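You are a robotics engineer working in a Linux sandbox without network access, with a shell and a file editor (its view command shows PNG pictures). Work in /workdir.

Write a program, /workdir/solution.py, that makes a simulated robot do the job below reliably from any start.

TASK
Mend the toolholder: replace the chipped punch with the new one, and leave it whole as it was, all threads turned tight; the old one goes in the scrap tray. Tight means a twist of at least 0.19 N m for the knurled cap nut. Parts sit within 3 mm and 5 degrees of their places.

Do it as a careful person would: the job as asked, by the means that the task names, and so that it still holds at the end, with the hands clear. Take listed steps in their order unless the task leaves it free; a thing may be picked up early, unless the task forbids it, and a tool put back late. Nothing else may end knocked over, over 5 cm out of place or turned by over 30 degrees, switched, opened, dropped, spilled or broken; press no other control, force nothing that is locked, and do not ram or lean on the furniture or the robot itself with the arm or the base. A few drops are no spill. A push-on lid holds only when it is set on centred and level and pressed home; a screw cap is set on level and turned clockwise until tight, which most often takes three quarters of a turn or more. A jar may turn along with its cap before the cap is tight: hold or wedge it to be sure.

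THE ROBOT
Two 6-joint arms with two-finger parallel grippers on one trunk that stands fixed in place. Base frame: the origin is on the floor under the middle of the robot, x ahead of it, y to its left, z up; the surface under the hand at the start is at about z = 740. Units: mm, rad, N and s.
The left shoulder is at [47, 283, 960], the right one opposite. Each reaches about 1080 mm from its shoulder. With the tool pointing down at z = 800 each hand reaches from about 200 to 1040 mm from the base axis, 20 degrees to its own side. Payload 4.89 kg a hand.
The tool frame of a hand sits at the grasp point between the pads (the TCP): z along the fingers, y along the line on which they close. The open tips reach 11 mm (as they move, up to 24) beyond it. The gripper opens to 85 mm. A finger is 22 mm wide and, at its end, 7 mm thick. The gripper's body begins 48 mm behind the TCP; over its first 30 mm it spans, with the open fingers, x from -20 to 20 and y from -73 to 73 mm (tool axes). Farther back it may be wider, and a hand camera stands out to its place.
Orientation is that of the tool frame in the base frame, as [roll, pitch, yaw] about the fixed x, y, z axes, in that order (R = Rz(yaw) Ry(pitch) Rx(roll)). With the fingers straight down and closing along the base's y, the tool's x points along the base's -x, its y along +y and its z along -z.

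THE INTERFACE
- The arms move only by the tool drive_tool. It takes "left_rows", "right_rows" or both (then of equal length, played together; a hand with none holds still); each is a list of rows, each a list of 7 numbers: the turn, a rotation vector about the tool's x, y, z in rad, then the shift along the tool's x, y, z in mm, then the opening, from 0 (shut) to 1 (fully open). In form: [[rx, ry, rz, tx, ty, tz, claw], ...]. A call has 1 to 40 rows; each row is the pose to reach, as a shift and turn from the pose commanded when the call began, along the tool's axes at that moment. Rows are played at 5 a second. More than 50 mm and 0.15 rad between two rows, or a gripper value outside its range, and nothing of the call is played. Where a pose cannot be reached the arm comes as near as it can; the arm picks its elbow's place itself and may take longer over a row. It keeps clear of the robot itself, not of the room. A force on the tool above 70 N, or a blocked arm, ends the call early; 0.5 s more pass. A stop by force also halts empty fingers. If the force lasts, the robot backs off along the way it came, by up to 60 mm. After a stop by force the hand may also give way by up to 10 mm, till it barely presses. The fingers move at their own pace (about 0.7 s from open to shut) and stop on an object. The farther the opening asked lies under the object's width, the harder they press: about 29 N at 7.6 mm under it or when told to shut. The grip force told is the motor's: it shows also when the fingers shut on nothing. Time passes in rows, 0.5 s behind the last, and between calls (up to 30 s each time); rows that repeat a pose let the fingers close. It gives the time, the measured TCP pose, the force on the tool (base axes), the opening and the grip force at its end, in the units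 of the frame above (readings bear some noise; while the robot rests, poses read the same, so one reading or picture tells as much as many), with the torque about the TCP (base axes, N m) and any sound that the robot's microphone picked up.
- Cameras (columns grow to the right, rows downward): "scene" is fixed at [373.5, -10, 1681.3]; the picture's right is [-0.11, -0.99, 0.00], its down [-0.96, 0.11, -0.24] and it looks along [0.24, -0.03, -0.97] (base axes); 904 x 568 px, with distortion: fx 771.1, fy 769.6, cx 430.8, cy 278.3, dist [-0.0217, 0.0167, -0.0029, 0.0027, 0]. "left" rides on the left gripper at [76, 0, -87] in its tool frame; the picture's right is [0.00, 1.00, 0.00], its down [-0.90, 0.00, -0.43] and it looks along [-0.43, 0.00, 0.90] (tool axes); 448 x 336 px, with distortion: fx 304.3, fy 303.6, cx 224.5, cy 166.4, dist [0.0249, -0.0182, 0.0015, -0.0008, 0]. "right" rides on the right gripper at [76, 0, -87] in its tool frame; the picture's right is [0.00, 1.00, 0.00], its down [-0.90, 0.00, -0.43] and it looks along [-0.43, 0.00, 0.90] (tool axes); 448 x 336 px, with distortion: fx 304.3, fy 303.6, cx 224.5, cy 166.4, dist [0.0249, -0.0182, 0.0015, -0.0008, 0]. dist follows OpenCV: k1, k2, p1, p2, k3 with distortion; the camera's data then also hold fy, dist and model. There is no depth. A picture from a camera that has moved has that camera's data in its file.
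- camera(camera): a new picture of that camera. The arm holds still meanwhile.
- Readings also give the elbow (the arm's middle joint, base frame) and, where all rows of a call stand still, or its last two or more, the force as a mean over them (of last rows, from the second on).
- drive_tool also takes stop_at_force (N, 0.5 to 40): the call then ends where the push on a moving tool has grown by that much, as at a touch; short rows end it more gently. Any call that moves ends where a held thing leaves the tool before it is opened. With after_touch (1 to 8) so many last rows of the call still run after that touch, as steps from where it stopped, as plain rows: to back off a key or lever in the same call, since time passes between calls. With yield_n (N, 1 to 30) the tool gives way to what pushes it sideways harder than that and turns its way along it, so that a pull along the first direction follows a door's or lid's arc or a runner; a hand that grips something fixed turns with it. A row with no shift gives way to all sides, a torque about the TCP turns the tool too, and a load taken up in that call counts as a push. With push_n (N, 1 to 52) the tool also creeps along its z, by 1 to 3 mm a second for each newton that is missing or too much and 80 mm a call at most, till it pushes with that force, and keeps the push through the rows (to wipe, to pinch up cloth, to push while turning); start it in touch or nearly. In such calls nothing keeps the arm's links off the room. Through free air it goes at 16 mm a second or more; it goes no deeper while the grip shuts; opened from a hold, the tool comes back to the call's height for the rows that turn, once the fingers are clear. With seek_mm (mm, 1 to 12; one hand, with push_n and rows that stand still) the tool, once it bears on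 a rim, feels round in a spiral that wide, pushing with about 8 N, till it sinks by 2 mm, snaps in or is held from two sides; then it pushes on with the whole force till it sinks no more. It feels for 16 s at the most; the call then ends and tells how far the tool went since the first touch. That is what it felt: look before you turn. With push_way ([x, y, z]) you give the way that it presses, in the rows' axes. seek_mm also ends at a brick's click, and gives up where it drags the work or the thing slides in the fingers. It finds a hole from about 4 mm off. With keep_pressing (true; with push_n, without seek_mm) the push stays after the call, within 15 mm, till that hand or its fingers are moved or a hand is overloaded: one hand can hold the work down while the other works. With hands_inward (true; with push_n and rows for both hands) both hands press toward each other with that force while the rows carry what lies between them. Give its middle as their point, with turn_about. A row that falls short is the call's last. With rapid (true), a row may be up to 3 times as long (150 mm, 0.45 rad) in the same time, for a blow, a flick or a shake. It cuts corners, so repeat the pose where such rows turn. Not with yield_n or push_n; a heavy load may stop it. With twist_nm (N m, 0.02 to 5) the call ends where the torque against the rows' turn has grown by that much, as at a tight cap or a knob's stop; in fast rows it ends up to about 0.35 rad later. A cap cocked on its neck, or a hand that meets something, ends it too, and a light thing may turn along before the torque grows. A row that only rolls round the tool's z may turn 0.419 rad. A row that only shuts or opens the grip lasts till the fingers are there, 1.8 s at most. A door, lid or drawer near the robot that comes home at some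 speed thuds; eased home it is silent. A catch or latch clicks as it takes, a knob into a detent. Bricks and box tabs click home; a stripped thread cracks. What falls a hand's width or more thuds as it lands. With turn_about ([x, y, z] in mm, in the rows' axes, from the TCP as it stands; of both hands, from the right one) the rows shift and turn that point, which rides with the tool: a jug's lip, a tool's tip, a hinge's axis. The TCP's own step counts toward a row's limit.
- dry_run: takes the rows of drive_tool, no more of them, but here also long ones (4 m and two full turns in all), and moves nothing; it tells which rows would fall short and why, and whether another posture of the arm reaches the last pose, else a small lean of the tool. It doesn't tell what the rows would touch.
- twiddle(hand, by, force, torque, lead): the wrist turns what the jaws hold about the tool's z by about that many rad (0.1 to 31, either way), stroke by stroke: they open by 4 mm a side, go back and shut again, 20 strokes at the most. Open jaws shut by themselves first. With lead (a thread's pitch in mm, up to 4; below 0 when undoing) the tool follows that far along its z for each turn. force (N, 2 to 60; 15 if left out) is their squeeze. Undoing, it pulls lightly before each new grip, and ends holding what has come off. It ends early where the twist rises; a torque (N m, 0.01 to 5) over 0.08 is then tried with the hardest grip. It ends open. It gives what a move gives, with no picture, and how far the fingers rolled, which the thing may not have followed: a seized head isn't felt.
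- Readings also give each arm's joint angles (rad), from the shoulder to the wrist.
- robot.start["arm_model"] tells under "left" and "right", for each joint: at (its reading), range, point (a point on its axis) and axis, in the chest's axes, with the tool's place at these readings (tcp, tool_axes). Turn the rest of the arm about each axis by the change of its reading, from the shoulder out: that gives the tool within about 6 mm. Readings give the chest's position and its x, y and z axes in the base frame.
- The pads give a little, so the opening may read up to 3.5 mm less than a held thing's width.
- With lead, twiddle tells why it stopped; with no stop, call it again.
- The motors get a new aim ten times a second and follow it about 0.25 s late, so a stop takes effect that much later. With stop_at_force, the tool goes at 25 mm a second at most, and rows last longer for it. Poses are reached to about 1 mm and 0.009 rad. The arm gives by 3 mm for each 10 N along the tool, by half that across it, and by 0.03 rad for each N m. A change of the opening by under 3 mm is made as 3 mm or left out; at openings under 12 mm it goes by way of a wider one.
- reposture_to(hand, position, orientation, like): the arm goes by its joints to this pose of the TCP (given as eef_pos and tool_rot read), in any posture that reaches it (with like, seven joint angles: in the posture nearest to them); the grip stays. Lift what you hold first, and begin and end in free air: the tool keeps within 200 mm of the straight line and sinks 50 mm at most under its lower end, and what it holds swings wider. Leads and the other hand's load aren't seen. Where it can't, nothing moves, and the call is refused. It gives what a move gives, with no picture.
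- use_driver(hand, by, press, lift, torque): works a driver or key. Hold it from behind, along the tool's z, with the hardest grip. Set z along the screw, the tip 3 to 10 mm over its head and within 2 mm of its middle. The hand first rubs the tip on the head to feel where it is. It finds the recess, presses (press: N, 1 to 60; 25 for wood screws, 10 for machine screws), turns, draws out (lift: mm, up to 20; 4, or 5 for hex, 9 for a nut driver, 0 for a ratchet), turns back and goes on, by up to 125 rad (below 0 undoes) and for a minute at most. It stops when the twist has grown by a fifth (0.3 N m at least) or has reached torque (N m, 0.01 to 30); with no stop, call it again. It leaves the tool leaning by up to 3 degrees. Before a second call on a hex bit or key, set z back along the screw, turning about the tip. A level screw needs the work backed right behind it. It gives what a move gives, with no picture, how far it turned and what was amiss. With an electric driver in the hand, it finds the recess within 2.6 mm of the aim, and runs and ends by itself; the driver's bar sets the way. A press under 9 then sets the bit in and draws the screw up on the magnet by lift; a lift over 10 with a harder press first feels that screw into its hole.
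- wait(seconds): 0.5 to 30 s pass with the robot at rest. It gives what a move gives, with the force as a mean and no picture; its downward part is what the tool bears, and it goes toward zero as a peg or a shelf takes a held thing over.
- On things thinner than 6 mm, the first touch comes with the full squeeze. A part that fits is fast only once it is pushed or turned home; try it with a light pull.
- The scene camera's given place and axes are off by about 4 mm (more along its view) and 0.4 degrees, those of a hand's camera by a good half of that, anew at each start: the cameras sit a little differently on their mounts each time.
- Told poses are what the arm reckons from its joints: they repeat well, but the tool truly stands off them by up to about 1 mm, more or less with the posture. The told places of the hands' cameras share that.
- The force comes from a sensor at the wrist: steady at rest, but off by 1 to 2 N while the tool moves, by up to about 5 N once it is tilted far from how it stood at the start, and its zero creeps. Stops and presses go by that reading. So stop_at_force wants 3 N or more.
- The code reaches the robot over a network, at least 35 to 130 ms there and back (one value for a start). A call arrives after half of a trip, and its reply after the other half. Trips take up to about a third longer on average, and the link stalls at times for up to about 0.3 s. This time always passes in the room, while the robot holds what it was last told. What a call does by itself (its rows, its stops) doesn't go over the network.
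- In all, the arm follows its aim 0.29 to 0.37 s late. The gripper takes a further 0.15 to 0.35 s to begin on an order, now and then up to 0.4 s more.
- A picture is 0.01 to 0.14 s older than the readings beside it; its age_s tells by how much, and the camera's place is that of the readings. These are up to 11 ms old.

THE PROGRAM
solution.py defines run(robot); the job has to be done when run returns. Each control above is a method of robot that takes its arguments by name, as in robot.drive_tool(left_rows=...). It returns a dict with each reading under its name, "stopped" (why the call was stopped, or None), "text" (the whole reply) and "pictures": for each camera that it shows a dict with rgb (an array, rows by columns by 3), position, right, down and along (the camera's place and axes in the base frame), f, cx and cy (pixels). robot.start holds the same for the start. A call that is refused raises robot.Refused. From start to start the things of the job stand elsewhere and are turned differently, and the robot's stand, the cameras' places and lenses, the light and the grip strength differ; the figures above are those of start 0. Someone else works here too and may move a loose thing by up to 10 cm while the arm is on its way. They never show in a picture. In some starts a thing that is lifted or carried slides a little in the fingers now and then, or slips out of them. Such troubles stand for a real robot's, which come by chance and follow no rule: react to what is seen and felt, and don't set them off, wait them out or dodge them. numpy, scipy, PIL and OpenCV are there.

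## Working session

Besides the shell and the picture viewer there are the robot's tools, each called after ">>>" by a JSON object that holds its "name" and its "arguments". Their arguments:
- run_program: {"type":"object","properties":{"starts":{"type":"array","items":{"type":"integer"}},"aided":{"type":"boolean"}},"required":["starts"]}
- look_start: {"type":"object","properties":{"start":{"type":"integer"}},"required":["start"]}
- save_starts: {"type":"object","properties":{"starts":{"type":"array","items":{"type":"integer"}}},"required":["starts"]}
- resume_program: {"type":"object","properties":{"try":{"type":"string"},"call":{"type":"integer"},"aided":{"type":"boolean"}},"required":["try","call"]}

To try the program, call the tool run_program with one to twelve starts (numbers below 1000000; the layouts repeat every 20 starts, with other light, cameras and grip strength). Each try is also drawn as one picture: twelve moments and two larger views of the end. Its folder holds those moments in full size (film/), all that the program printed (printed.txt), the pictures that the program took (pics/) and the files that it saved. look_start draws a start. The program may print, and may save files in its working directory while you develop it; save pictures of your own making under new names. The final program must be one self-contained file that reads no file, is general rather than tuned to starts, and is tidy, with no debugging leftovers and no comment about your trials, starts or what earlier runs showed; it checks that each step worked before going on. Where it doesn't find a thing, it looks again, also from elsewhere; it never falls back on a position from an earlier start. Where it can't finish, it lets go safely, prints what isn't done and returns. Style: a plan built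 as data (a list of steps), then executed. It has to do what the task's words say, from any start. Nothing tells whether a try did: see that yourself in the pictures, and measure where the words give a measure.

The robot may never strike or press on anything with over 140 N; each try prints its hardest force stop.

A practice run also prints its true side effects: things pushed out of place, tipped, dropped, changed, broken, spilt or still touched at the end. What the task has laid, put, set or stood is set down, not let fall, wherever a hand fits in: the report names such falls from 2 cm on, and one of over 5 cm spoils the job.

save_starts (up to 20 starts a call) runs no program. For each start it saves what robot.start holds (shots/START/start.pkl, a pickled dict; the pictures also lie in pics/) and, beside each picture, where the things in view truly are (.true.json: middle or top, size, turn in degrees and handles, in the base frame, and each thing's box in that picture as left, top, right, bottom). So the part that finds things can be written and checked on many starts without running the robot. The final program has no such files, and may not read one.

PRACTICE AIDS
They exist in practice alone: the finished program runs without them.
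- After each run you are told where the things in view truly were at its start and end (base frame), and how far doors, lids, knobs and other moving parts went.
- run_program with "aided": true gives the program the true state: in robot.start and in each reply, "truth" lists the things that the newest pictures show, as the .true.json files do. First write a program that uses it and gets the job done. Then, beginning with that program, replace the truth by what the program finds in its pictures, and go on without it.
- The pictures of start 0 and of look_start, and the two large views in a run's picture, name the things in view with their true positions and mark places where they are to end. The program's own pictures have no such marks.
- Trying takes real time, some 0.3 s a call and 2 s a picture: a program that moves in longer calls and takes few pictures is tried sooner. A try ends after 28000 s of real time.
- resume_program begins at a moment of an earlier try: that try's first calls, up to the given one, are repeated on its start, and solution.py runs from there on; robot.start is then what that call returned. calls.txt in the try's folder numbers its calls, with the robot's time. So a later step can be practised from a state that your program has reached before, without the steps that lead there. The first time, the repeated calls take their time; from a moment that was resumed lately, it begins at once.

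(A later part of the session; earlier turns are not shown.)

View /workdir/dev/z.png

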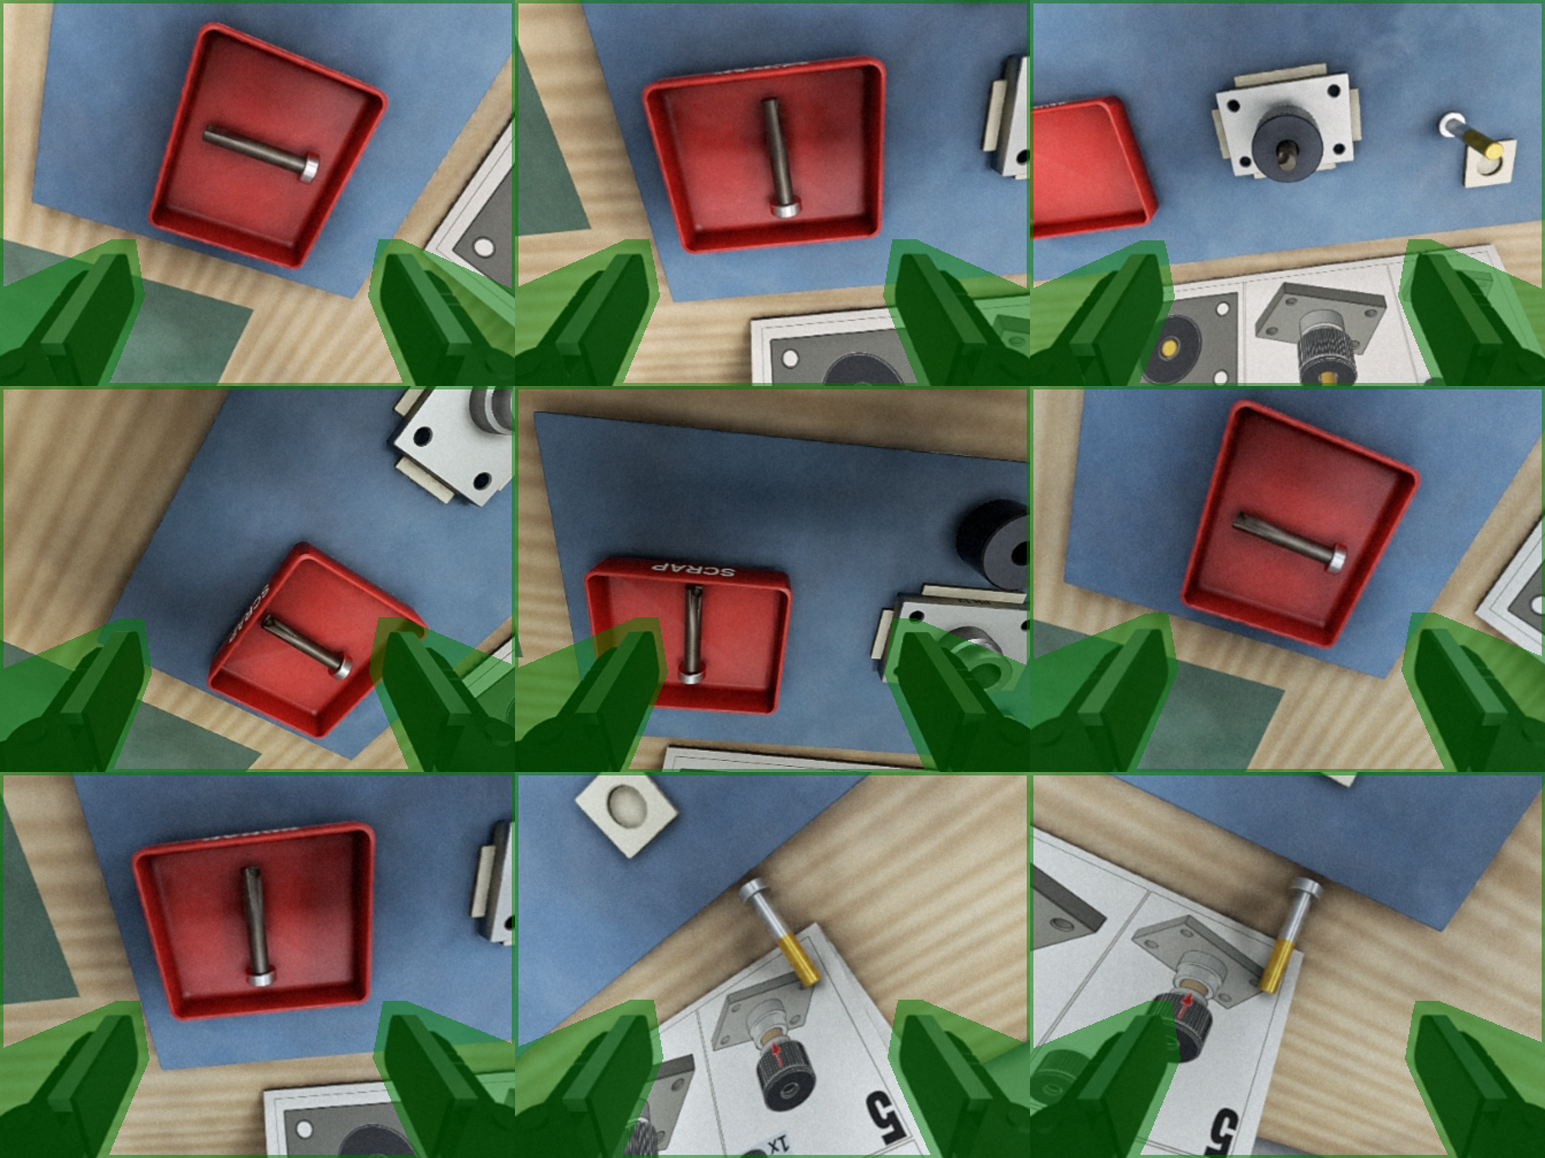

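```bash
cd /workdir && wc -l src/*.py dev/*.py dev/*.sh && cat src/1_base.py src/2_vision.py
```

```text
   216 src/1_base.py
   266 src/2_vision.py
   135 src/3_arm.py
   170 src/4_bench.py
   436 src/5_job.py
    40 src/6_plan.py
    51 dev/base.py
    43 dev/cal.py
    37 dev/col.py
    51 dev/dims.py
    13 dev/e1.py
    25 dev/e2.py
    40 dev/e3.py
    37 dev/e4.py
    89 dev/e5.py
   102 dev/e6.py
    37 dev/e7.py
   145 dev/eng.py
    15 dev/ev.py
    26 dev/lib.py
    13 dev/mont.py
   113 dev/motion.py
    50 dev/parts.py
     6 dev/show.py
    17 dev/t.py
     5 dev/t1.py
    14 dev/t2.py
    10 dev/t3.py
    12 dev/tile.py
    28 dev/view0.py
    55 dev/wrap.py
     2 dev/mk.sh
     3 dev/o.sh
  2302 total
"""Mend the toolholder: exchange its chipped punch for the new one.

The job is the list PLAN at the end of the file. Each step finds out how things stand, acts once and
is repeated until what it finds is what it wants, so a slip or a moved part only costs another round.

Frames are 4x4 matrices in the base frame; lengths are in mm. A part's frame lies in the middle of its
foot, with z along its axis. Heights of the bench count from the top of the board.
"""
import math
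from collections import namedtuple
from functools import cached_property, lru_cache
from itertools import chain

import cv2
import numpy as np
from scipy.spatial.transform import Rotation as Rot

UP = np.array([0.0, 0.0, 1.0])
LEVEL = np.eye(3)
FINGERS_DOWN = np.diag([-1.0, 1.0, -1.0])

TABLE_Z = 740.0
BOARD_THICKNESS = 12.0
BOARD_HALF = (130.0, 290.0)
PLATE_TOP = 14.0
NECK_TOP = 44.0
TRAY_HALF = (55.0, 65.0)
LEAFLET_GAP, LEAFLET_SLOPE, LEAFLET_HEIGHT = 16.0, 1.4, 265.0
TRAY_FLOOR, TRAY_RIM = 4.0, 28.0
THREAD_PITCH, THREAD_LENGTH = 1.5, 6.5
TIGHT_TWIST = 0.38

FULL_OPEN = 85.0
JAW_PLAY, SQUEEZE = 14.0, 7.7
WRIST_LIMIT, WRIST_STROKE = 3.0, 5.7
STEEPEST_TOOL = math.radians(64)
ROUNDS = 12


class Mishap(Exception):
    """Something went wrong that another round of the same step can put right."""


class Stuck(Exception):
    """The job cannot go on."""


# ------------------------------------------------------------------------------------------ geometry

def pose(position, rotation=LEVEL):
    matrix = np.eye(4)
    matrix[:3, :3], matrix[:3, 3] = rotation, position
    return matrix


def turn(axis, angle):
    return Rot.from_euler(axis, angle).as_matrix()


def nudge(values):
    """The frame for a shift and a rotation vector."""
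    return pose(values[:3], cv2.Rodrigues(np.array(values[3:6], float))[0])


def moved(frame, shift):
    return pose(frame[:3, 3] + shift, frame[:3, :3])


def at_height(frame, z):
    return moved(frame, (z - frame[2, 3]) * UP)


def apply(frame, points):
    return np.asarray(points, float) @ frame[:3, :3].T + frame[:3, 3]


def unit(vectors):
    return vectors / (np.linalg.norm(vectors, axis=-1, keepdims=True) + 1e-9)


def apart(a, b):
    """The distance between two points as seen from above."""
    return math.hypot(a[0] - b[0], a[1] - b[1])


def tilt_of(frame):
    return math.atan2(math.hypot(frame[0, 2], frame[1, 2]), frame[2, 2])


def grid(*axes):
    return np.stack(np.meshgrid(*axes, indexing='ij'), -1).reshape(-1, len(axes)).astype(float)


def ramp(values, zero, one):
    return np.clip((values - zero) / (one - zero), 0, 1)


# -------------------------------------------------------------------------------------------- shapes

def circle(radius, height, centre=(0, 0)):
    """Points of a level circle, each followed by its tangent."""
    angles = np.linspace(0, 2 * math.pi, int(5 * radius), endpoint=False)
    c, s, zero = np.cos(angles), np.sin(angles), np.zeros_like(angles)
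    return np.column_stack([centre[0] + radius * c, centre[1] + radius * s, zero + height, -s, c, zero])


def segment(a, b, spacing):
    a, b = np.array(a, float), np.array(b, float)
    shares = np.linspace(0, 1, max(2, int(np.linalg.norm(b - a) / spacing)) + 2)[1:-1, None]
    return np.hstack([a + shares * (b - a), np.tile(unit(b - a), (len(shares), 1))])


class Shape:
    """Edges, and the rings (bottom, top, outer radius, inner radius) that make up or hide them."""

    def __init__(self, edges, rings=(), screens=()):
        self.edges, self.rings, self.screens = np.vstack(edges), list(rings), list(screens)

    def contains(self, points, margin=0.35):
        radius, height = np.hypot(points[..., 0], points[..., 1]), points[..., 2]
        return np.any([(height > low + margin) & (height < high - margin) & (radius < outer - margin)
                       & (radius > inner + margin if inner else True)
                       for low, high, outer, inner in self.rings + self.screens], axis=0)

    def outline(self, eye):
        """The edges and wall contours that are seen from a point."""
        edges = [self.edges]
        distance, bearing = math.hypot(eye[0], eye[1]), math.atan2(eye[1], eye[0])
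        for low, high, outer, _ in self.rings:
            for side in (-1, 1) if distance > 1.5 * outer else ():
                angle = bearing + side * math.acos(outer / distance)
                x, y = outer * math.cos(angle), outer * math.sin(angle)
                edges.append(segment([x, y, low], [x, y, high], 1.25 * np.linalg.norm(eye) / distance))
        edges = np.vstack(edges)
        rays = unit(eye - edges[:, None, :3]) * np.r_[0.7, 1.4, 2:90:2][:, None]
        return edges[~self.contains(edges[:, None, :3] + rays).any(1)]


class Part(Shape):
    """A turned part. It is gripped by its top ring, with the TCP `grip` above its foot where it
    stands upright; `seat` is the height of its foot in the holder; `colours` are its foot's and top's."""

    def __init__(self, name, rings, circles, colours, seat, grip, two_way=False):
        super().__init__([circle(*each) for each in circles], rings)
        self.name, self.colours, self.seat, self.grip, self.two_way = name, colours, seat, grip, two_way
        self.length, self.width = rings[-1][1], 2 * rings[-1][2]
        self.solid = not rings[-1][3]

    def middle(self, frame):
        return apply(frame, [0, 0, self.length / 2])

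    def placed(self, middle, axis):
        """The part's frame for a middle and an axis, with its y level."""
        axis = -axis if self.two_way and axis[2] < 0 else axis
        rotation = turn('z', math.atan2(axis[1], axis[0])) @ turn('y', math.acos(np.clip(axis[2], -1, 1)))
        return pose(middle - self.length / 2 * axis, rotation)

    def rest_height(self, tilt):
        """How far the middle lies above the lowest point."""
        return np.max([outer * np.abs(np.sin(tilt)) - (end - self.length / 2) * np.cos(tilt)
                       for low, high, outer, _ in self.rings for end in (low, high)], axis=0)

    @cached_property
    def lying_tilt(self):
        foot = self.rings[0]
        return math.pi / 2 + math.atan2(foot[2] - self.width / 2, self.length - foot[1] + 1e-9)

    @cached_property
    def slices(self):
        """The outer wall as short drums, each a set of points."""
        drums = []
        for low, high, outer, _ in self.rings:
            levels = np.linspace(low, high, 2 + int((high - low) / 9))
            drums += [np.vstack([circle(outer, z)[::3, :3] for z in pair]) for pair in zip(levels, levels[1:])]
        return drums

    @cached_property
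    def hull(self):
        return np.vstack(self.slices)

    @cached_property
    def aspects(self):
        """Outline points and surface points about the middle, seen from 0, 10 ... 180 degrees off the axis."""
        middle, outlines, skins = self.length / 2 * UP, [], []
        spread = np.random.default_rng(0).uniform(-1, 1, (600, 1, 2)) * [38, self.rings[0][2]]
        for angle in np.radians(np.arange(0, 181, 10)):
            edges = self.outline(middle + 260 * turn('y', angle)[:, 2])
            outlines.append(edges[np.linspace(0, len(edges) - 1, 64).astype(int)] - [*middle, 0, 0, 0])
            rays = (spread @ LEVEL[:2] + np.arange(45, -45, -1)[:, None] * UP) @ turn('y', angle).T
            inside = self.contains(rays + middle, 0.8)
            hit = inside.any(1)
            skins.append(np.resize(rays[hit, inside[hit].argmax(1)], (24, 3)))
        return np.float32(outlines), np.float32(skins)


def punch(name, tip_colour):
    return Part(name, [(0, 8, 10.45, 0), (8, 74, 5.9, 0)], [(10.4, 0), (10.4, 7.8), (5.8, 8), (5.7, 39.7), (5.7, 74)],
                ('steel', tip_colour), seat=18, grip=66)


OLD = punch('chipped punch', 'brown')
NEW = punch('new punch', 'gold')
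SLEEVE = Part('sleeve', [(0, 30, 10.3, 6.7)], [(10.2, 0), (10.2, 30), (6.9, 0), (6.9, 30)],
              ('bronze', 'bronze'), seat=26, grip=44, two_way=True)
WASHER = Part('washer', [(0, 8, 15.3, 6.8)], [(15.15, 0), (15.15, 8), (6.95, 0), (6.95, 8)],
              ('steel', 'steel'), seat=56, grip=25, two_way=True)
NUT = Part('cap nut', [(0, 29, 24.4, 17), (28, 33, 24.4, 7.6)], [(24.3, 0), (17.3, 0), (24.1, 32.7), (7.7, 32.7)],
           ('black', 'black'), seat=36.4, grip=31)

PLATE_HOLES = grid((-24, 24), (-40, 40))
PLATE_CORNERS = [(35.7, 51.7, 0), (-35.7, 51.7, 0), (-35.7, -51.7, 0), (35.7, -51.7, 0)]
PLATE = Shape([circle(4.5, 0, hole) for hole in PLATE_HOLES]
              + [segment(PLATE_CORNERS[k - 1], PLATE_CORNERS[k], 2.5) for k in range(4)],
              screens=[(0, 57, 26.5, 0), (0, 80, 8, 0)])


# -------------------------------------------------------------------------------------------- seeing

def sample(image, pixels):
    """The image's values at pixels (an array of any shape), interpolated."""
    flat = np.asarray(pixels, np.float32).reshape(-1, 2)
    width = max(1, min(len(flat), 4096))
    padded = np.resize(flat, (max(1, -(-len(flat) // width)), width, 2))
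    values = cv2.remap(image, padded, None, cv2.INTER_LINEAR, borderMode=cv2.BORDER_REPLICATE)
    return values.reshape(padded.size // 2, -1)[:len(flat)].reshape(pixels.shape[:-1] + image.shape[2:])


def edge_quality(slope_x, slope_y, normal_x, normal_y, rgb):
    """How steep an edge with that normal is, and how clear it is from 0 to 1."""
    across = ((slope_x * normal_x + slope_y * normal_y) ** 2).mean(-1)
    along = ((slope_x * normal_y - slope_y * normal_x) ** 2).mean(-1)
    grain = (1.2 + 0.022 * rgb.mean(-1)) ** 2
    return np.sqrt(across), across / (across + 4 * along + grain)


class View:
    """A picture with its camera. `mount` corrects the told camera frame; `white` is how steel looks."""

    def __init__(self, picture, mount=np.eye(4), white=190.0):
        axes = np.column_stack([picture[key] for key in ('right', 'down', 'along')])
        self.told = pose(picture['position'], Rot.from_matrix(axes).as_matrix())
        self.frame, self.white = self.told @ mount, white
        self.focus = np.array([picture['f'], picture.get('fy', picture['f'])])
        self.centre = np.array([picture['cx'], picture['cy']])
        self.dist = np.array(picture.get('dist', np.zeros(5)), float)
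        self.rgb = cv2.GaussianBlur(np.asarray(picture['rgb'], np.float32), (0, 0), 0.6)
        self.slopes = [cv2.Sobel(self.rgb, -1, 1 - k, k, scale=1 / 8) for k in (0, 1)]
        self.clear = np.zeros(self.rgb.shape[:2], np.float32)
        self.clear[3:-3, 3:-3] = 1

    def pixels(self, local):
        flat = (local[..., :2] / np.maximum(local[..., 2:], 1.0)).clip(-1.5, 1.5)
        x, y = flat[..., 0], flat[..., 1]
        k1, k2, p1, p2, k3 = self.dist
        r2 = x * x + y * y
        radial = 1 + r2 * (k1 + r2 * (k2 + r2 * k3))
        return np.stack([x * radial + 2 * p1 * x * y + p2 * (r2 + 2 * x * x),
                         y * radial + 2 * p2 * x * y + p1 * (r2 + 2 * y * y)], -1) * self.focus + self.centre

    def project(self, points):
        return self.pixels((points - self.frame[:3, 3]) @ self.frame[:3, :3])

    def on_level(self, pixels, z):
        """The points at height z that these pixels show."""
        flat = cv2.undistortPoints(np.float64((pixels - self.centre) / self.focus)[:, None], LEVEL, self.dist)[:, 0]
        rays = np.column_stack([flat, np.ones(len(flat))]) @ self.frame[:3, :3].T
        return self.frame[:3, 3] + rays * ((z - self.frame[2, 3]) / np.minimum(rays[:, 2], -0.05))[:, None]

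    def cover(self, points):
        """Leave out what lies behind a convex body."""
        cv2.fillConvexPoly(self.clear, cv2.convexHull(self.project(points).astype(np.int32)), 0)

    def sharpness(self, pixels, normals):
        slope_x, slope_y, rgb = (sample(image, pixels) for image in (*self.slopes, self.rgb))
        return edge_quality(slope_x, slope_y, normals[..., :1], normals[..., 1:], rgb)

    @cached_property
    def edge_maps(self):
        """Edge quality for eight directions of the edge: widely blurred, and sharp."""
        maps = [edge_quality(*self.slopes, -math.sin(angle), math.cos(angle), self.rgb)[1] ** 2
                for angle in np.arange(8) * math.pi / 8]
        return [np.array([cv2.GaussianBlur(each, (0, 0), blur) for each in maps]) for blur in (2.0, 0.6)]

    @cached_property
    def colours(self):
        """For each material, how much each pixel looks like it, from 0 to 1."""
        r, g, b = np.moveaxis(np.float32(self.rgb / self.white), -1, 0)
        total = r + g + b + 0.06
        warm, pink, light = (r - b) / total, (r + b - 2 * g) / total, total / 3
        return {
            'gold': ramp(warm, 0.08, 0.16) * ramp(pink, -0.04, -0.08),
            'bronze': np.maximum(ramp(warm, 0.14, 0.19), ramp(warm, 0, 0.08) * ramp(light, 0.45, 0.3))
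            * ramp(abs(pink), 0.14, 0.09),
            'brown': ramp(warm, -0.04, 0.02) * ramp(light, 0.7, 0.5) * ramp(pink, -0.09, -0.05) * ramp(pink, 0.25, 0.15),
            'steel': ramp(abs(warm + 0.01), 0.09, 0.05) * ramp(light, 0.2, 0.35),
            'black': ramp(warm, 0.08, 0.03)
            * np.maximum(ramp(light, 0.35, 0.22), ramp(warm, -0.11, -0.08) * ramp(light, 0.85, 0.65)),
            'blue': ramp(warm, -0.06, -0.09) * ramp(light, 0.12, 0.2),
            'red': ramp(pink, 0.12, 0.2) * ramp(warm, 0.1, 0.2),
        }


def traces(shape, view, placed):
    """The shape's visible edge points with their pixels and normals; `placed` is in the camera's frame."""
    edges = shape.outline(np.linalg.inv(placed)[:3, 3])
    pixels = view.pixels(apply(placed, edges[:, :3]))
    tangents = view.pixels(apply(placed, edges[:, :3] + 0.1 * edges[:, 3:])) - pixels
    seen = sample(view.clear, pixels) > 0.99
    return edges[seen, :3], pixels[seen], unit(tangents[seen, ::-1] * [1, -1])


def adjust(shape, views, placing, slack, reaches):
    """The values for which placing(values, view) lays the shape on the pictures' edges.

    `slack` is how far each value may be expected from zero; `reaches` are the search widths in pixels.
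    """
    slack = np.array(slack, float)
    free, values = np.flatnonzero(slack), np.zeros(len(slack))
    for reach in reaches:
        rows, gaps, weights = [], [], []
        steps = np.arange(-reach - 0.5, reach + 0.6, 0.5)
        for view in views:
            points, pixels, normals = traces(shape, view, placing(values, view))
            if len(points) < 5:
                continue
            strength, quality = view.sharpness(pixels[:, None] + steps[:, None] * normals[:, None], normals[:, None])
            peak = (strength[:, 1:-1] >= strength[:, :-2]) & (strength[:, 1:-1] >= strength[:, 2:])
            merit = peak * quality[:, 1:-1] * strength[:, 1:-1] ** 0.4 * np.exp(-0.5 * (steps[1:-1] / reach) ** 2)
            index, best = np.arange(len(points)), merit.argmax(1) + 1
            before, at, after = (strength[index, best + k] for k in (-1, 0, 1))
            between = 0.25 * (after - before) / np.maximum(2 * at - before - after, 1e-6)
            gaps.append(steps[best] + between.clip(-0.3, 0.3))
            weights.append((merit.max(1) > 0) * quality[index, best] ** 2)
            shifted = [view.pixels(apply(placing(values + 1e-3 * change, view), points))
                       for change in np.diag(slack)[free]]
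            rows.append(np.column_stack([1e3 * ((other - pixels) * normals).sum(1) for other in shifted]))
        if not rows:
            break
        rows, gaps, weights = np.vstack(rows), np.concatenate(gaps), np.concatenate(weights)
        step, spread = np.zeros(len(free)), max(0.5, 0.3 * reach)
        for scale in (3, 1.5, 1, 1):
            weight = 0.25 * weights / (spread ** 2 + ((gaps - rows @ step) / scale) ** 2)
            step = np.linalg.solve(rows.T @ (weight[:, None] * rows) + np.eye(len(free)),
                                   rows.T @ (weight * gaps) - values[free] / slack[free])
        values[free] += step * slack[free]
    return values


def fit(shape, views, frame, slack, pivot=None, reaches=(4, 3, 2, 1.5, 1.5)):
    """The shape's frame, refined by shifts and turns along the axes of `pivot`."""
    pivot = pose(frame[:3, 3]) if pivot is None else pivot
    rest = np.linalg.inv(pivot) @ frame
    seen_from = {view: np.linalg.inv(view.frame) @ pivot for view in views}
    values = adjust(shape, views, lambda values, view: seen_from[view] @ nudge(values) @ rest, slack, reaches)
    return pivot @ nudge(values) @ rest


def agreement(shape, views, frame):
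    """How well the shape's outline lies on edges of the pictures, from 0 to 1."""
    qualities = [np.zeros(5)]
    for view in views:
        _, pixels, normals = traces(shape, view, np.linalg.inv(view.frame) @ frame)
        if len(pixels):
            across = pixels[:, None] + np.array([[-0.6], [0], [0.6]]) * normals[:, None]
            qualities.append(view.sharpness(across, normals[:, None])[1].max(1))
    return float(np.concatenate(qualities).mean())


def likeness(part, views, middles, axes, sharp):
    """For many poses of a part at once: how well outline and colours match the pictures, from 0 to 1."""
    outlines, skins = part.aspects
    total, weight = 0, 0
    for view in views:
        toward = unit(view.frame[:3, 3] - middles)
        cosine = (toward * axes).sum(1).clip(-1, 1)
        front = unit(toward - cosine[:, None] * axes + 1e-6)
        basis = np.float32(np.stack([front, np.cross(axes, front), axes], 1) @ view.frame[:3, :3])
        origins = np.float32((middles - view.frame[:3, 3]) @ view.frame[:3, :3])[:, None]
        aspect = np.rint(np.degrees(np.arccos(cosine)) / 10).astype(int)
        points, tangents = origins + outlines[aspect, :, :3] @ basis, outlines[aspect, :, 3:] @ basis
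        ways = tangents[..., :2] * points[..., 2:] - points[..., :2] * tangents[..., 2:]
        direction = np.rint(np.arctan2(ways[..., 1], ways[..., 0]) * 8 / math.pi).astype(int) % 8
        pixels = np.rint(view.pixels(points)).astype(int).clip(0, np.array(view.clear.shape[::-1]) - 1)
        seen = view.clear[pixels[..., 1], pixels[..., 0]]
        edge = (seen * view.edge_maps[sharp][direction, pixels[..., 1], pixels[..., 0]]).sum(1) / (seen.sum(1) + 1)
        pixels, upper = view.pixels(origins + skins[aspect] @ basis), skins[aspect, :, 2] > 2.5
        foot, top = (sample(view.colours[colour], pixels) for colour in part.colours)
        colour = np.where(upper, top, foot).mean(1)
        if part.colours[0] != part.colours[1]:
            colour = np.minimum(colour, 1.5 * ((top * upper).sum(1) + 0.1) / (upper.sum(1) + 0.2))
        share = seen.mean(1)
        total, weight = total + share * edge * (0.15 + 0.85 * ramp(colour, 0.1, 0.7)), weight + share
    return total / np.maximum(weight, 0.8 * len(views))


def guesses(part, view, ground, random, count=5000):
    """Random poses of the part, resting on the ground, that put its top on a pixel of the top's colour."""
    chance = (view.colours[part.colours[1]] ** 2 * view.clear).ravel().astype(float) + 1e-9
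    rows, columns = np.divmod(random.choice(chance.size, count, p=chance / chance.sum()), view.clear.shape[1])
    pixels = np.column_stack([columns, rows])
    kind, heading = random.choice(4, count, p=[0.3, 0.35, 0.3, 0.05]), random.uniform(0, 2 * math.pi, count)
    tilt = np.choose(kind, [0, part.lying_tilt, random.uniform(0.2, 1.9, count), 0 if part.solid else math.pi])
    axes = np.column_stack([np.sin(tilt) * np.cos(heading), np.sin(tilt) * np.sin(heading), np.cos(tilt)])
    offsets = axes * random.uniform(0.1 if part.solid else -0.5, 0.5, (count, 1)) * part.length
    height, floor = part.rest_height(tilt) + offsets[:, 2], TABLE_Z + BOARD_THICKNESS
    for _ in range(2):
        middles = view.on_level(pixels, floor + height) - offsets
        floor = ground(middles)
    if not part.solid:
        middles += unit(np.cross(axes, random.normal(size=(count, 3)))) * random.uniform(0, part.width / 2, (count, 1))
    middles[:, 2] = floor + part.rest_height(tilt)
    return middles, axes


def search(part, views, ground, allowed, random):
    """The likeliest poses of a part in the pictures as (likeness, frame), the best first."""
    middles, axes = (np.vstack(each) for each in zip(*(guesses(part, view, ground, random) for view in views)))
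    keep = allowed(middles)
    middles, axes = middles[keep], axes[keep]
    if not len(middles):
        return []
    rise = 0.7 if len(views) > 1 else 0.1
    for count, spread, sharp in ((160, 3.0, 0), (100, 2.0, 0), (60, 1.5, 1), (40, 1.0, 1), (30, 0.6, 1), (30, 0.4, 1)):
        order = np.argsort(-likeness(part, views, middles, axes, sharp))
        kinds = np.rint(np.column_stack([middles[:, :2] / 12, 1.5 * axes])[order])
        order = order[np.sort(np.unique(kinds, axis=0, return_index=True)[1])][:count]
        noise = random.normal(size=(2, 16, len(order), 3)) * spread
        noise[:, 0], noise[1, :6] = 0, 0
        middles = (middles[order] + noise[0] * [1, 1, rise]).reshape(-1, 3)
        axes = unit(axes[order] + noise[1] * 1.5 / max(part.length, part.width)).reshape(-1, 3)
    scores, found = likeness(part, views, middles, axes, 1), []
    for k in np.argsort(-scores):
        if all(apart(middles[k], middles[other]) > 25 for other in found):
            found.append(k)
    return [(scores[k], part.placed(middles[k], axes[k])) for k in found[:3]]


def settle(part, views, frame):
    """The exact pose near a rough one; a part that is nearly upright, or upside down, is taken to be so."""
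    frame = fit(part, views, frame, [3, 3, 3, 0.1, 0.1, 0], frame @ pose(part.length / 2 * UP))
    middle, axis = part.middle(frame), frame[:3, 2]
    if abs(axis[2]) < math.cos(0.14):
        return part.placed(middle, axis)
    return fit(part, views, part.placed(middle, np.sign(axis[2]) * UP), [2, 2, 2, 0, 0, 0], reaches=(2, 1.5, 1.5))


def find_plates(view, centre, reach):
    """Where the four dark holes of the holder's plate may be, as frames on the board, the likeliest first."""
    steps = np.arange(-reach, reach + 1, 1.5)
    points = (grid(steps, steps, [TABLE_Z + BOARD_THICKNESS + PLATE_TOP]) + [*centre[:2], 0]).reshape(len(steps), -1, 3)
    pixels = view.project(points)
    light = sample(view.rgb, pixels).min(-1)
    around = cv2.morphologyEx(light, cv2.MORPH_CLOSE, cv2.getStructuringElement(cv2.MORPH_ELLIPSE, (11, 11)))
    holes = cv2.GaussianBlur((around - light) / (around + 30), (0, 0), 1.5) * sample(view.clear, pixels)
    yaws, scores = np.radians(np.arange(-90, 90, 3)), []
    for yaw in yaws:
        shifts = np.rint(PLATE_HOLES @ turn('z', yaw)[:2, :2].T / 1.5).astype(int)
        corners = np.array([np.roll(holes, -shift, (0, 1)) for shift in shifts])
        scores.append(corners.min(0) + corners.mean(0))
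    best, yaws, found = np.max(scores, 0), yaws[np.argmax(scores, 0)], []
    for _ in range(3):
        row, column = np.unravel_index(best.argmax(), best.shape)
        plate = fit(PLATE, [view], pose(points[row, column], turn('z', yaws[row, column])), [3, 3, 6, 0, 0, 0.05])
        found.append((agreement(PLATE, [view], plate), pose(points[row, column] - PLATE_TOP * UP, plate[:3, :3])))
        cv2.circle(best, (int(column), int(row)), 20, 0, -1)
    return [frame for score, frame in sorted(found, key=lambda each: -each[0]) if score > 0.45]


def find_tray(view, board_z):
    """The frame of the red tray on the board, x along its short side, if the picture shows all of it."""
    red = cv2.morphologyEx(np.uint8(view.colours['red'] * view.clear > 0.5), cv2.MORPH_OPEN, np.ones((3, 3)))
    for contour in cv2.findContours(red, cv2.RETR_EXTERNAL, cv2.CHAIN_APPROX_NONE)[0]:
        if len(contour) < 60:
            continue
        rim = np.float32(view.on_level(contour[:, 0], board_z + TRAY_RIM)[:, :2])
        centre, size, angle = cv2.minAreaRect(rim)
        excess = np.sort(size) - 2 * np.array(TRAY_HALF)
        if excess.min() > -8 and excess.max() < 16 and cv2.contourArea(cv2.convexHull(rim)) > 0.88 * size[0] * size[1]:
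            return pose([*centre, board_z], turn('z', math.radians(angle + 90 * (size[0] > size[1]))))
    return None
```

```bash
cd /workdir && cat src/3_arm.py src/4_bench.py
```

```text
# ------------------------------------------------------------------------------------------- the arm

def reach_of_tips(opening):
    """How far the fingertips reach beyond the TCP."""
    return float(np.interp(opening, [0, 12, 21, 31, 40, 49, 65, 85], [23.8, 24.2, 23.9, 23.4, 22.3, 20.9, 17.5, 10.6]))


def block(*spans, spacing=7.0):
    return grid(*(np.linspace(a, b, 2 + int(abs(b - a) / spacing)) for a, b in spans))


def finger(opening, tip):
    """Points that fill the finger on the +y side, in the tool frame."""
    inner = opening / 2
    return np.vstack([block((-11, 11), (inner, inner + 7.5), (tip - 12, tip)),
                      block((-11, 11), (inner, inner + 17), (tip - 38, tip - 14)),
                      block((-16, 16), (inner + 6, max(inner + 30, 55)), (-48, tip - 38), spacing=10)])


HAND_BODY = np.vstack([block((-20, 20), (-73, 73), (-78, -48), spacing=11),
                       block((30, 97), (-22, 22), (-120, -74), spacing=13),
                       block((-58, -30), (-22, 22), (-132, -98), spacing=13),
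                       *(circle(45, z)[::14, :3] for z in range(-200, -79, 20))])
WRIST_HOUSING = 56 * unit(grid((-1, 0, 1), (-1, 0, 1), (-1, 0)))


class Arm:
    """One arm. `aim` is the pose last commanded, to which the robot relates the rows of the next call."""

    def __init__(self, robot, side):
        self.robot, self.side = robot, side
        self.sign = 1 if side == 'left' else -1
        self.shoulder = np.array([60.0, 420.0 * self.sign, 960.0])
        self.read(robot.start)
        self.aim, self.opening = self.pose.copy(), min(self.width, FULL_OPEN)

    def read(self, reply):
        side = self.side
        self.pose = pose(reply[side + '_eef_pos'], turn('xyz', reply[side + '_tool_rot']))
        self.twist, self.width = reply[side + '_ft_torque'][2], reply[side + '_width']
        self.stopped = reply.get('stopped')

    def bearing(self, tool):
        """The heading of the plane in which the upper arm and forearm work."""
        wrist = apply(tool, [0, 0, -242]) - self.shoulder
        return math.atan2(wrist[1], wrist[0]) + self.sign * math.asin(min(1.0, 134 / math.hypot(*wrist[:2])))

    def wrist_angles(self, tool):
        """Bearing, pitch, roll and spin, which follow the joints and so do not wrap round on a way."""
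        bearing = self.bearing(tool)
        local = turn('z', -bearing) @ tool[:3, :3] @ FINGERS_DOWN
        return np.array([bearing, *Rot.from_matrix(local).as_euler('YXZ')])

    def wrist_joints(self, tool):
        """The middles of the wrist's joints, the forearm's end last, and the hand's spin."""
        bearing, pitch, _, spin = self.wrist_angles(tool)
        axes, last = turn('YZ', [pitch, 0]), apply(tool, [0, 0, -242])
        ahead, aside, _ = (turn('z', bearing) @ axes).T
        return [last, last - 100 * ahead, last - 100 * ahead + 134 * self.sign * aside], spin

    def reaches(self, tool):
        joints, spin = self.wrist_joints(tool)
        return np.linalg.norm(joints[-1] - self.shoulder) < 808 and abs(spin) < WRIST_LIMIT - 0.1

    def hull(self, tool, opening, held_width):
        """Points that fill the hand and wrist; the tips are taken as far out as when they hold that width."""
        points = finger(opening, reach_of_tips(held_width))
        hand = apply(tool, np.vstack([points, points * [1, -1, 1], HAND_BODY]))
        return np.vstack([hand] + [joint + WRIST_HOUSING for joint in self.wrist_joints(tool)[0]])

    def upright(self, point, spin):
        """The pose with the fingers straight down and the hand spun so far from the arm's plane."""
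        return pose(point, turn('z', self.bearing(pose(point, FINGERS_DOWN)) + spin) @ FINGERS_DOWN)

    def line(self, start, goal, step):
        a, b = self.wrist_angles(start), self.wrist_angles(goal)
        swing = np.abs(b - a)[1:3].sum() + abs(b[0] + b[3] - a[0] - a[3])
        count = max(1, math.ceil(np.linalg.norm(goal[:3, 3] - start[:3, 3]) / step), math.ceil(swing / 0.135))
        frames = []
        for share in np.arange(1, count + 1) / count:
            angles = a + share * (b - a)
            frames.append(pose(start[:3, 3] + share * (goal[:3, 3] - start[:3, 3]),
                               turn('z', angles[0]) @ turn('YXZ', angles[1:]) @ FINGERS_DOWN))
        return frames

    def play(self, frames, **options):
        """Drive through the poses; False if the robot stopped on the way."""
        for first in range(0, len(frames), 40):
            batch, start = frames[first:first + 40], self.aim
            steps = [np.linalg.inv(start) @ frame for frame in batch]
            rows = [[*Rot.from_matrix(step[:3, :3]).as_rotvec(), *step[:3, 3], self.opening / FULL_OPEN] for step in steps]
            self.read(self.robot.drive_tool(**{self.side + '_rows': np.array(rows).tolist()}, **options))
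            self.aim = batch[-1].copy()
            if self.stopped and "row's line" in self.stopped:
                way = unit(self.aim[:3, 3] - start[:3, 3])
                self.aim[:3, 3] = start[:3, 3] + way * ((self.pose[:3, 3] - start[:3, 3]) @ way)
            elif self.stopped or 'push_n' in options:
                self.aim = self.pose.copy()
            if self.stopped:
                return False
        return True

    def go(self, *goals, step=45.0):
        """A move through free air. The readings there pull `aim` back, should it have drifted."""
        frames = [self.aim]
        for goal in goals:
            frames += self.line(frames[-1], goal, step)
        if not self.play(frames[1:] + frames[-1:]):
            return False
        error = Rot.from_matrix(self.pose[:3, :3] @ self.aim[:3, :3].T).as_rotvec()
        self.aim = pose(self.aim[:3, 3] + 0.25 * (self.pose[:3, 3] - self.aim[:3, 3]),
                        Rot.from_rotvec(0.25 * error).as_matrix() @ self.aim[:3, :3])
        return True

    def feel(self, z, force, step=4.0):
        """Go straight up or down to that height; True if something is met on the way."""
        return not self.play(self.line(self.aim, at_height(self.aim, z), step), stop_at_force=force)

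    def jaws(self, opening):
        self.opening = float(np.clip(opening, 0, FULL_OPEN))
        self.play([self.aim])

    def spin(self, angle, rise=0.0, step=0.4, **options):
        """Turn the upright hand anticlockwise as seen from above, by a full turn at most."""
        count = math.ceil(abs(angle) / step)
        shares = np.arange(1, count + 1) / max(count, 1)
        for batch in np.array_split(shares, max(1, math.ceil(count / 40))):
            start = self.aim
            done = batch[0] - 1 / count if len(batch) else 0
            frames = [start @ pose([0, 0, -rise * (share - done)], turn('z', -angle * (share - done))) for share in batch]
            if not self.play(frames, **options):
                return False
        return True


# ----------------------------------------------------------------------------------------- the bench

class Bench:
    """What is known of the board and the things on it. `holder` lies on the board, on the holder's axis."""

    def __init__(self, holder):
        self.holder, self.tray, self.places = holder, None, {}
        self.place_holder(holder, (OLD, SLEEVE, WASHER, NUT))

    def place_holder(self, holder, stack=()):
        for part, frame in self.places.items():
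            if self.on_axis(frame):
                self.places[part] = at_height(holder, frame[2, 3])
        self.holder, self.centre, self.z = holder, holder[:3, 3], holder[2, 3]
        self.places.update({part: self.seat(part) for part in stack})

    def seat(self, part):
        return moved(self.holder, part.seat * UP)

    def on_axis(self, frame):
        return frame is not None and apart(frame[:3, 3], self.centre) < 1e-3

    def may_hold(self, part, middles):
        """Which of these points could be the middle of that part, outside the holder."""
        x, y, _ = apply(np.linalg.inv(self.holder), middles).T
        possible = (x > -330) & (x < BOARD_HALF[0] + 75) & (abs(y) < 460) & (np.hypot(x, y) > 21)
        for other, frame in self.places.items():
            if other is not part:
                possible &= np.linalg.norm(middles - other.middle(frame), axis=1) > 12
        return possible

    def in_tray(self, part, frame):
        x, y, z = apply(np.linalg.inv(self.tray), part.middle(frame))
        return abs(x) < TRAY_HALF[0] - 7 and abs(y) < TRAY_HALF[1] - 7 and z < TRAY_FLOOR + part.length / 2 + 4


class Relief:
    """A map of how high the bench is, one pixel to the mm, leaving out one part."""

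    def __init__(self, bench, without=None):
        self.z, self.to_map = bench.z, pose([400, 520, 0]) @ np.linalg.inv(bench.holder)
        bodies = [apply(bench.holder, grid((-x, x), (-y, y), [top]))
                  for x, y, top in ((*BOARD_HALF, 0), (44, 60, 7), (36.5, 52.5, PLATE_TOP))]
        bodies.append(apply(bench.holder, circle(17.7, NECK_TOP)[:, :3]))
        if bench.tray is not None:
            x, y = TRAY_HALF
            bodies.append(apply(bench.tray, grid((-x, x), (-y, y), [TRAY_FLOOR])))
            for wall in (grid((x - 4, x), (-y, y), [TRAY_RIM]), grid((-x, x), (y - 4, y), [TRAY_RIM])):
                bodies += [apply(bench.tray, wall), apply(bench.tray, wall * [-1, -1, 1])]
        leaflet = 400 + BOARD_HALF[0] + LEAFLET_GAP
        for part, frame in bench.places.items():
            x, _, z = apply(self.to_map @ frame, part.hull).T
            leaflet = max(leaflet, (x - (z + BOARD_THICKNESS) / LEAFLET_SLOPE).max())
            if part is not without:
                bodies += [apply(frame, drum) for drum in part.slices]
        heights = np.full((1040, 800), -BOARD_THICKNESS, np.float32)
        for body in sorted((apply(self.to_map, body) for body in bodies), key=lambda body: body[:, 2].max()):
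            cv2.fillConvexPoly(heights, cv2.convexHull(np.int32(np.rint(body[:, :2]))), float(body[:, 2].max()))
        slope = ((np.arange(800) - leaflet) * LEAFLET_SLOPE).clip(0, LEAFLET_HEIGHT) - BOARD_THICKNESS
        self.maps = {0: np.maximum(heights, np.float32(slope))}

    def at(self, image, points):
        columns, rows = np.rint(apply(self.to_map, points)[..., :2]).astype(int).clip(0, (799, 1039)).T
        return image[rows, columns]

    def ground(self, points, margin=0):
        """The z of the bench under points, with every thing made wider by the margin."""
        if margin not in self.maps:
            disc = cv2.getStructuringElement(cv2.MORPH_ELLIPSE, (2 * margin + 1,) * 2)
            self.maps[margin] = cv2.dilate(self.maps[0], disc)
        return self.z + self.at(self.maps[margin], points)

    def gap(self, points, margin=0):
        return (points[:, 2] - self.ground(points, margin)).min()

    def room(self, points):
        """How much side room the points have, up to 12 mm; 0 if they touch something."""
        room = 0
        for margin in (1, 3, 6, 12):
            if self.gap(points, margin) < 0.7:
                break
            room = margin
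        return room

    def open_board(self, points):
        """How far the bare board extends round each point."""
        return self.at(cv2.distanceTransform(np.uint8(abs(self.maps[0]) < 0.5), cv2.DIST_L2, 5), points)


def poses_alike(part, frame):
    """The frames that describe the same pose of the part and in which a grip closes level."""
    count = 24 if abs(frame[2, 2]) > 0.999 else 2
    frames = [frame @ pose([0, 0, 0], turn('z', 2 * math.pi * k / count)) for k in range(count)]
    if part.two_way and count == 2:
        frames += [each @ pose(part.length * UP, turn('y', math.pi)) for each in frames]
    return frames


def plain_grip(part):
    """The tool in the frame of a part that is gripped from straight above."""
    return pose(part.grip * UP, FINGERS_DOWN)


@lru_cache(maxsize=None)
def slanted_grips(part):
    """Other grips as (worth, tool in the part's frame): the more of the part between the pads, the better."""
    tip, grips = reach_of_tips(part.width), []
    axis = grid([0], [0], np.arange(part.rings[0][1] + 3 if part.solid else 0, part.length) + 0.5)
    for lean in np.radians(np.arange(-165, 181, 15)):
        rotation = turn('y', lean) @ FINGERS_DOWN
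        for depth, share in grid(np.arange(-13, 7), (0.35, 0.55, 0.75)):
            tcp = share * part.length * UP - (tip + depth) * rotation[:, 2]
            x, _, z = ((axis - tcp) @ rotation).T
            held = axis[(abs(x) < 11) & (z < tip) & (z > tip - 36), 2]
            if len(held) >= min(8, 0.6 * part.length) and ((part.hull - tcp) @ rotation[:, 2]).min() > -42:
                grips.append((min(len(held), 22) - 0.15 * abs(held.mean() - 0.45 * part.length), pose(tcp, rotation)))
    return grips


def slant(tool):
    return math.pi - tilt_of(tool)


def best_frame(arm, relief, part, frames, grip):
    """Of the frames, the one in which the hand has most room with that grip; None if it has none."""
    options = []
    for frame in frames:
        tool = frame @ grip
        if slant(tool) < STEEPEST_TOOL and arm.reaches(tool) and arm.reaches(moved(tool, 95 * UP)):
            room = relief.room(arm.hull(tool, part.width + JAW_PLAY, part.width))
            if room:
                options.append((room + tool[1, 1] + 0.5 * np.linalg.norm(apply(tool, -242 * UP) - arm.shoulder) / -100, frame))
    return max(options, key=lambda option: option[0])[1] if options else None


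def first_goal(arm, relief, part, goals, grip):
    """The first of the goals, each a list of frames, that can be reached with that grip."""
    frames = (best_frame(arm, relief, part, goal, grip) for goal in goals)
    return next((frame for frame in frames if frame is not None), None)


def plan_move(arm, relief, part, frame, goals, slanted=True):
    """How to take the part from its frame to one of the goals: (its frame, the grip, its frame there) or None."""
    starts, grips = poses_alike(part, frame), [plain_grip(part)]
    if slanted and goals:
        def cost(entry):
            steepest = max(min(slant(each @ entry[1]) for each in frames[:4]) for frames in (starts, goals[0]))
            return 30 * steepest - entry[0]
        grips += [grip for _, grip in sorted(slanted_grips(part), key=cost)]
    for grip in grips:
        start = best_frame(arm, relief, part, starts, grip)
        goal = None if start is None else first_goal(arm, relief, part, goals, grip)
        if goal is not None:
            return start, grip, goal
    return None


def standing(part, point):
    """A goal: the part upright on that point."""
    return poses_alike(part, pose(point))


def lying(part, point):
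    """A goal: the part on its side over that point, pointing any way."""
    tilt = part.lying_tilt
    frame = part.placed(part.rest_height(tilt) * UP, turn('y', tilt)[:, 2])
    return [pose(point, turn('z', heading)) @ each
            for heading in np.radians(np.arange(0, 360, 15)) for each in poses_alike(part, frame)[:2]]
```

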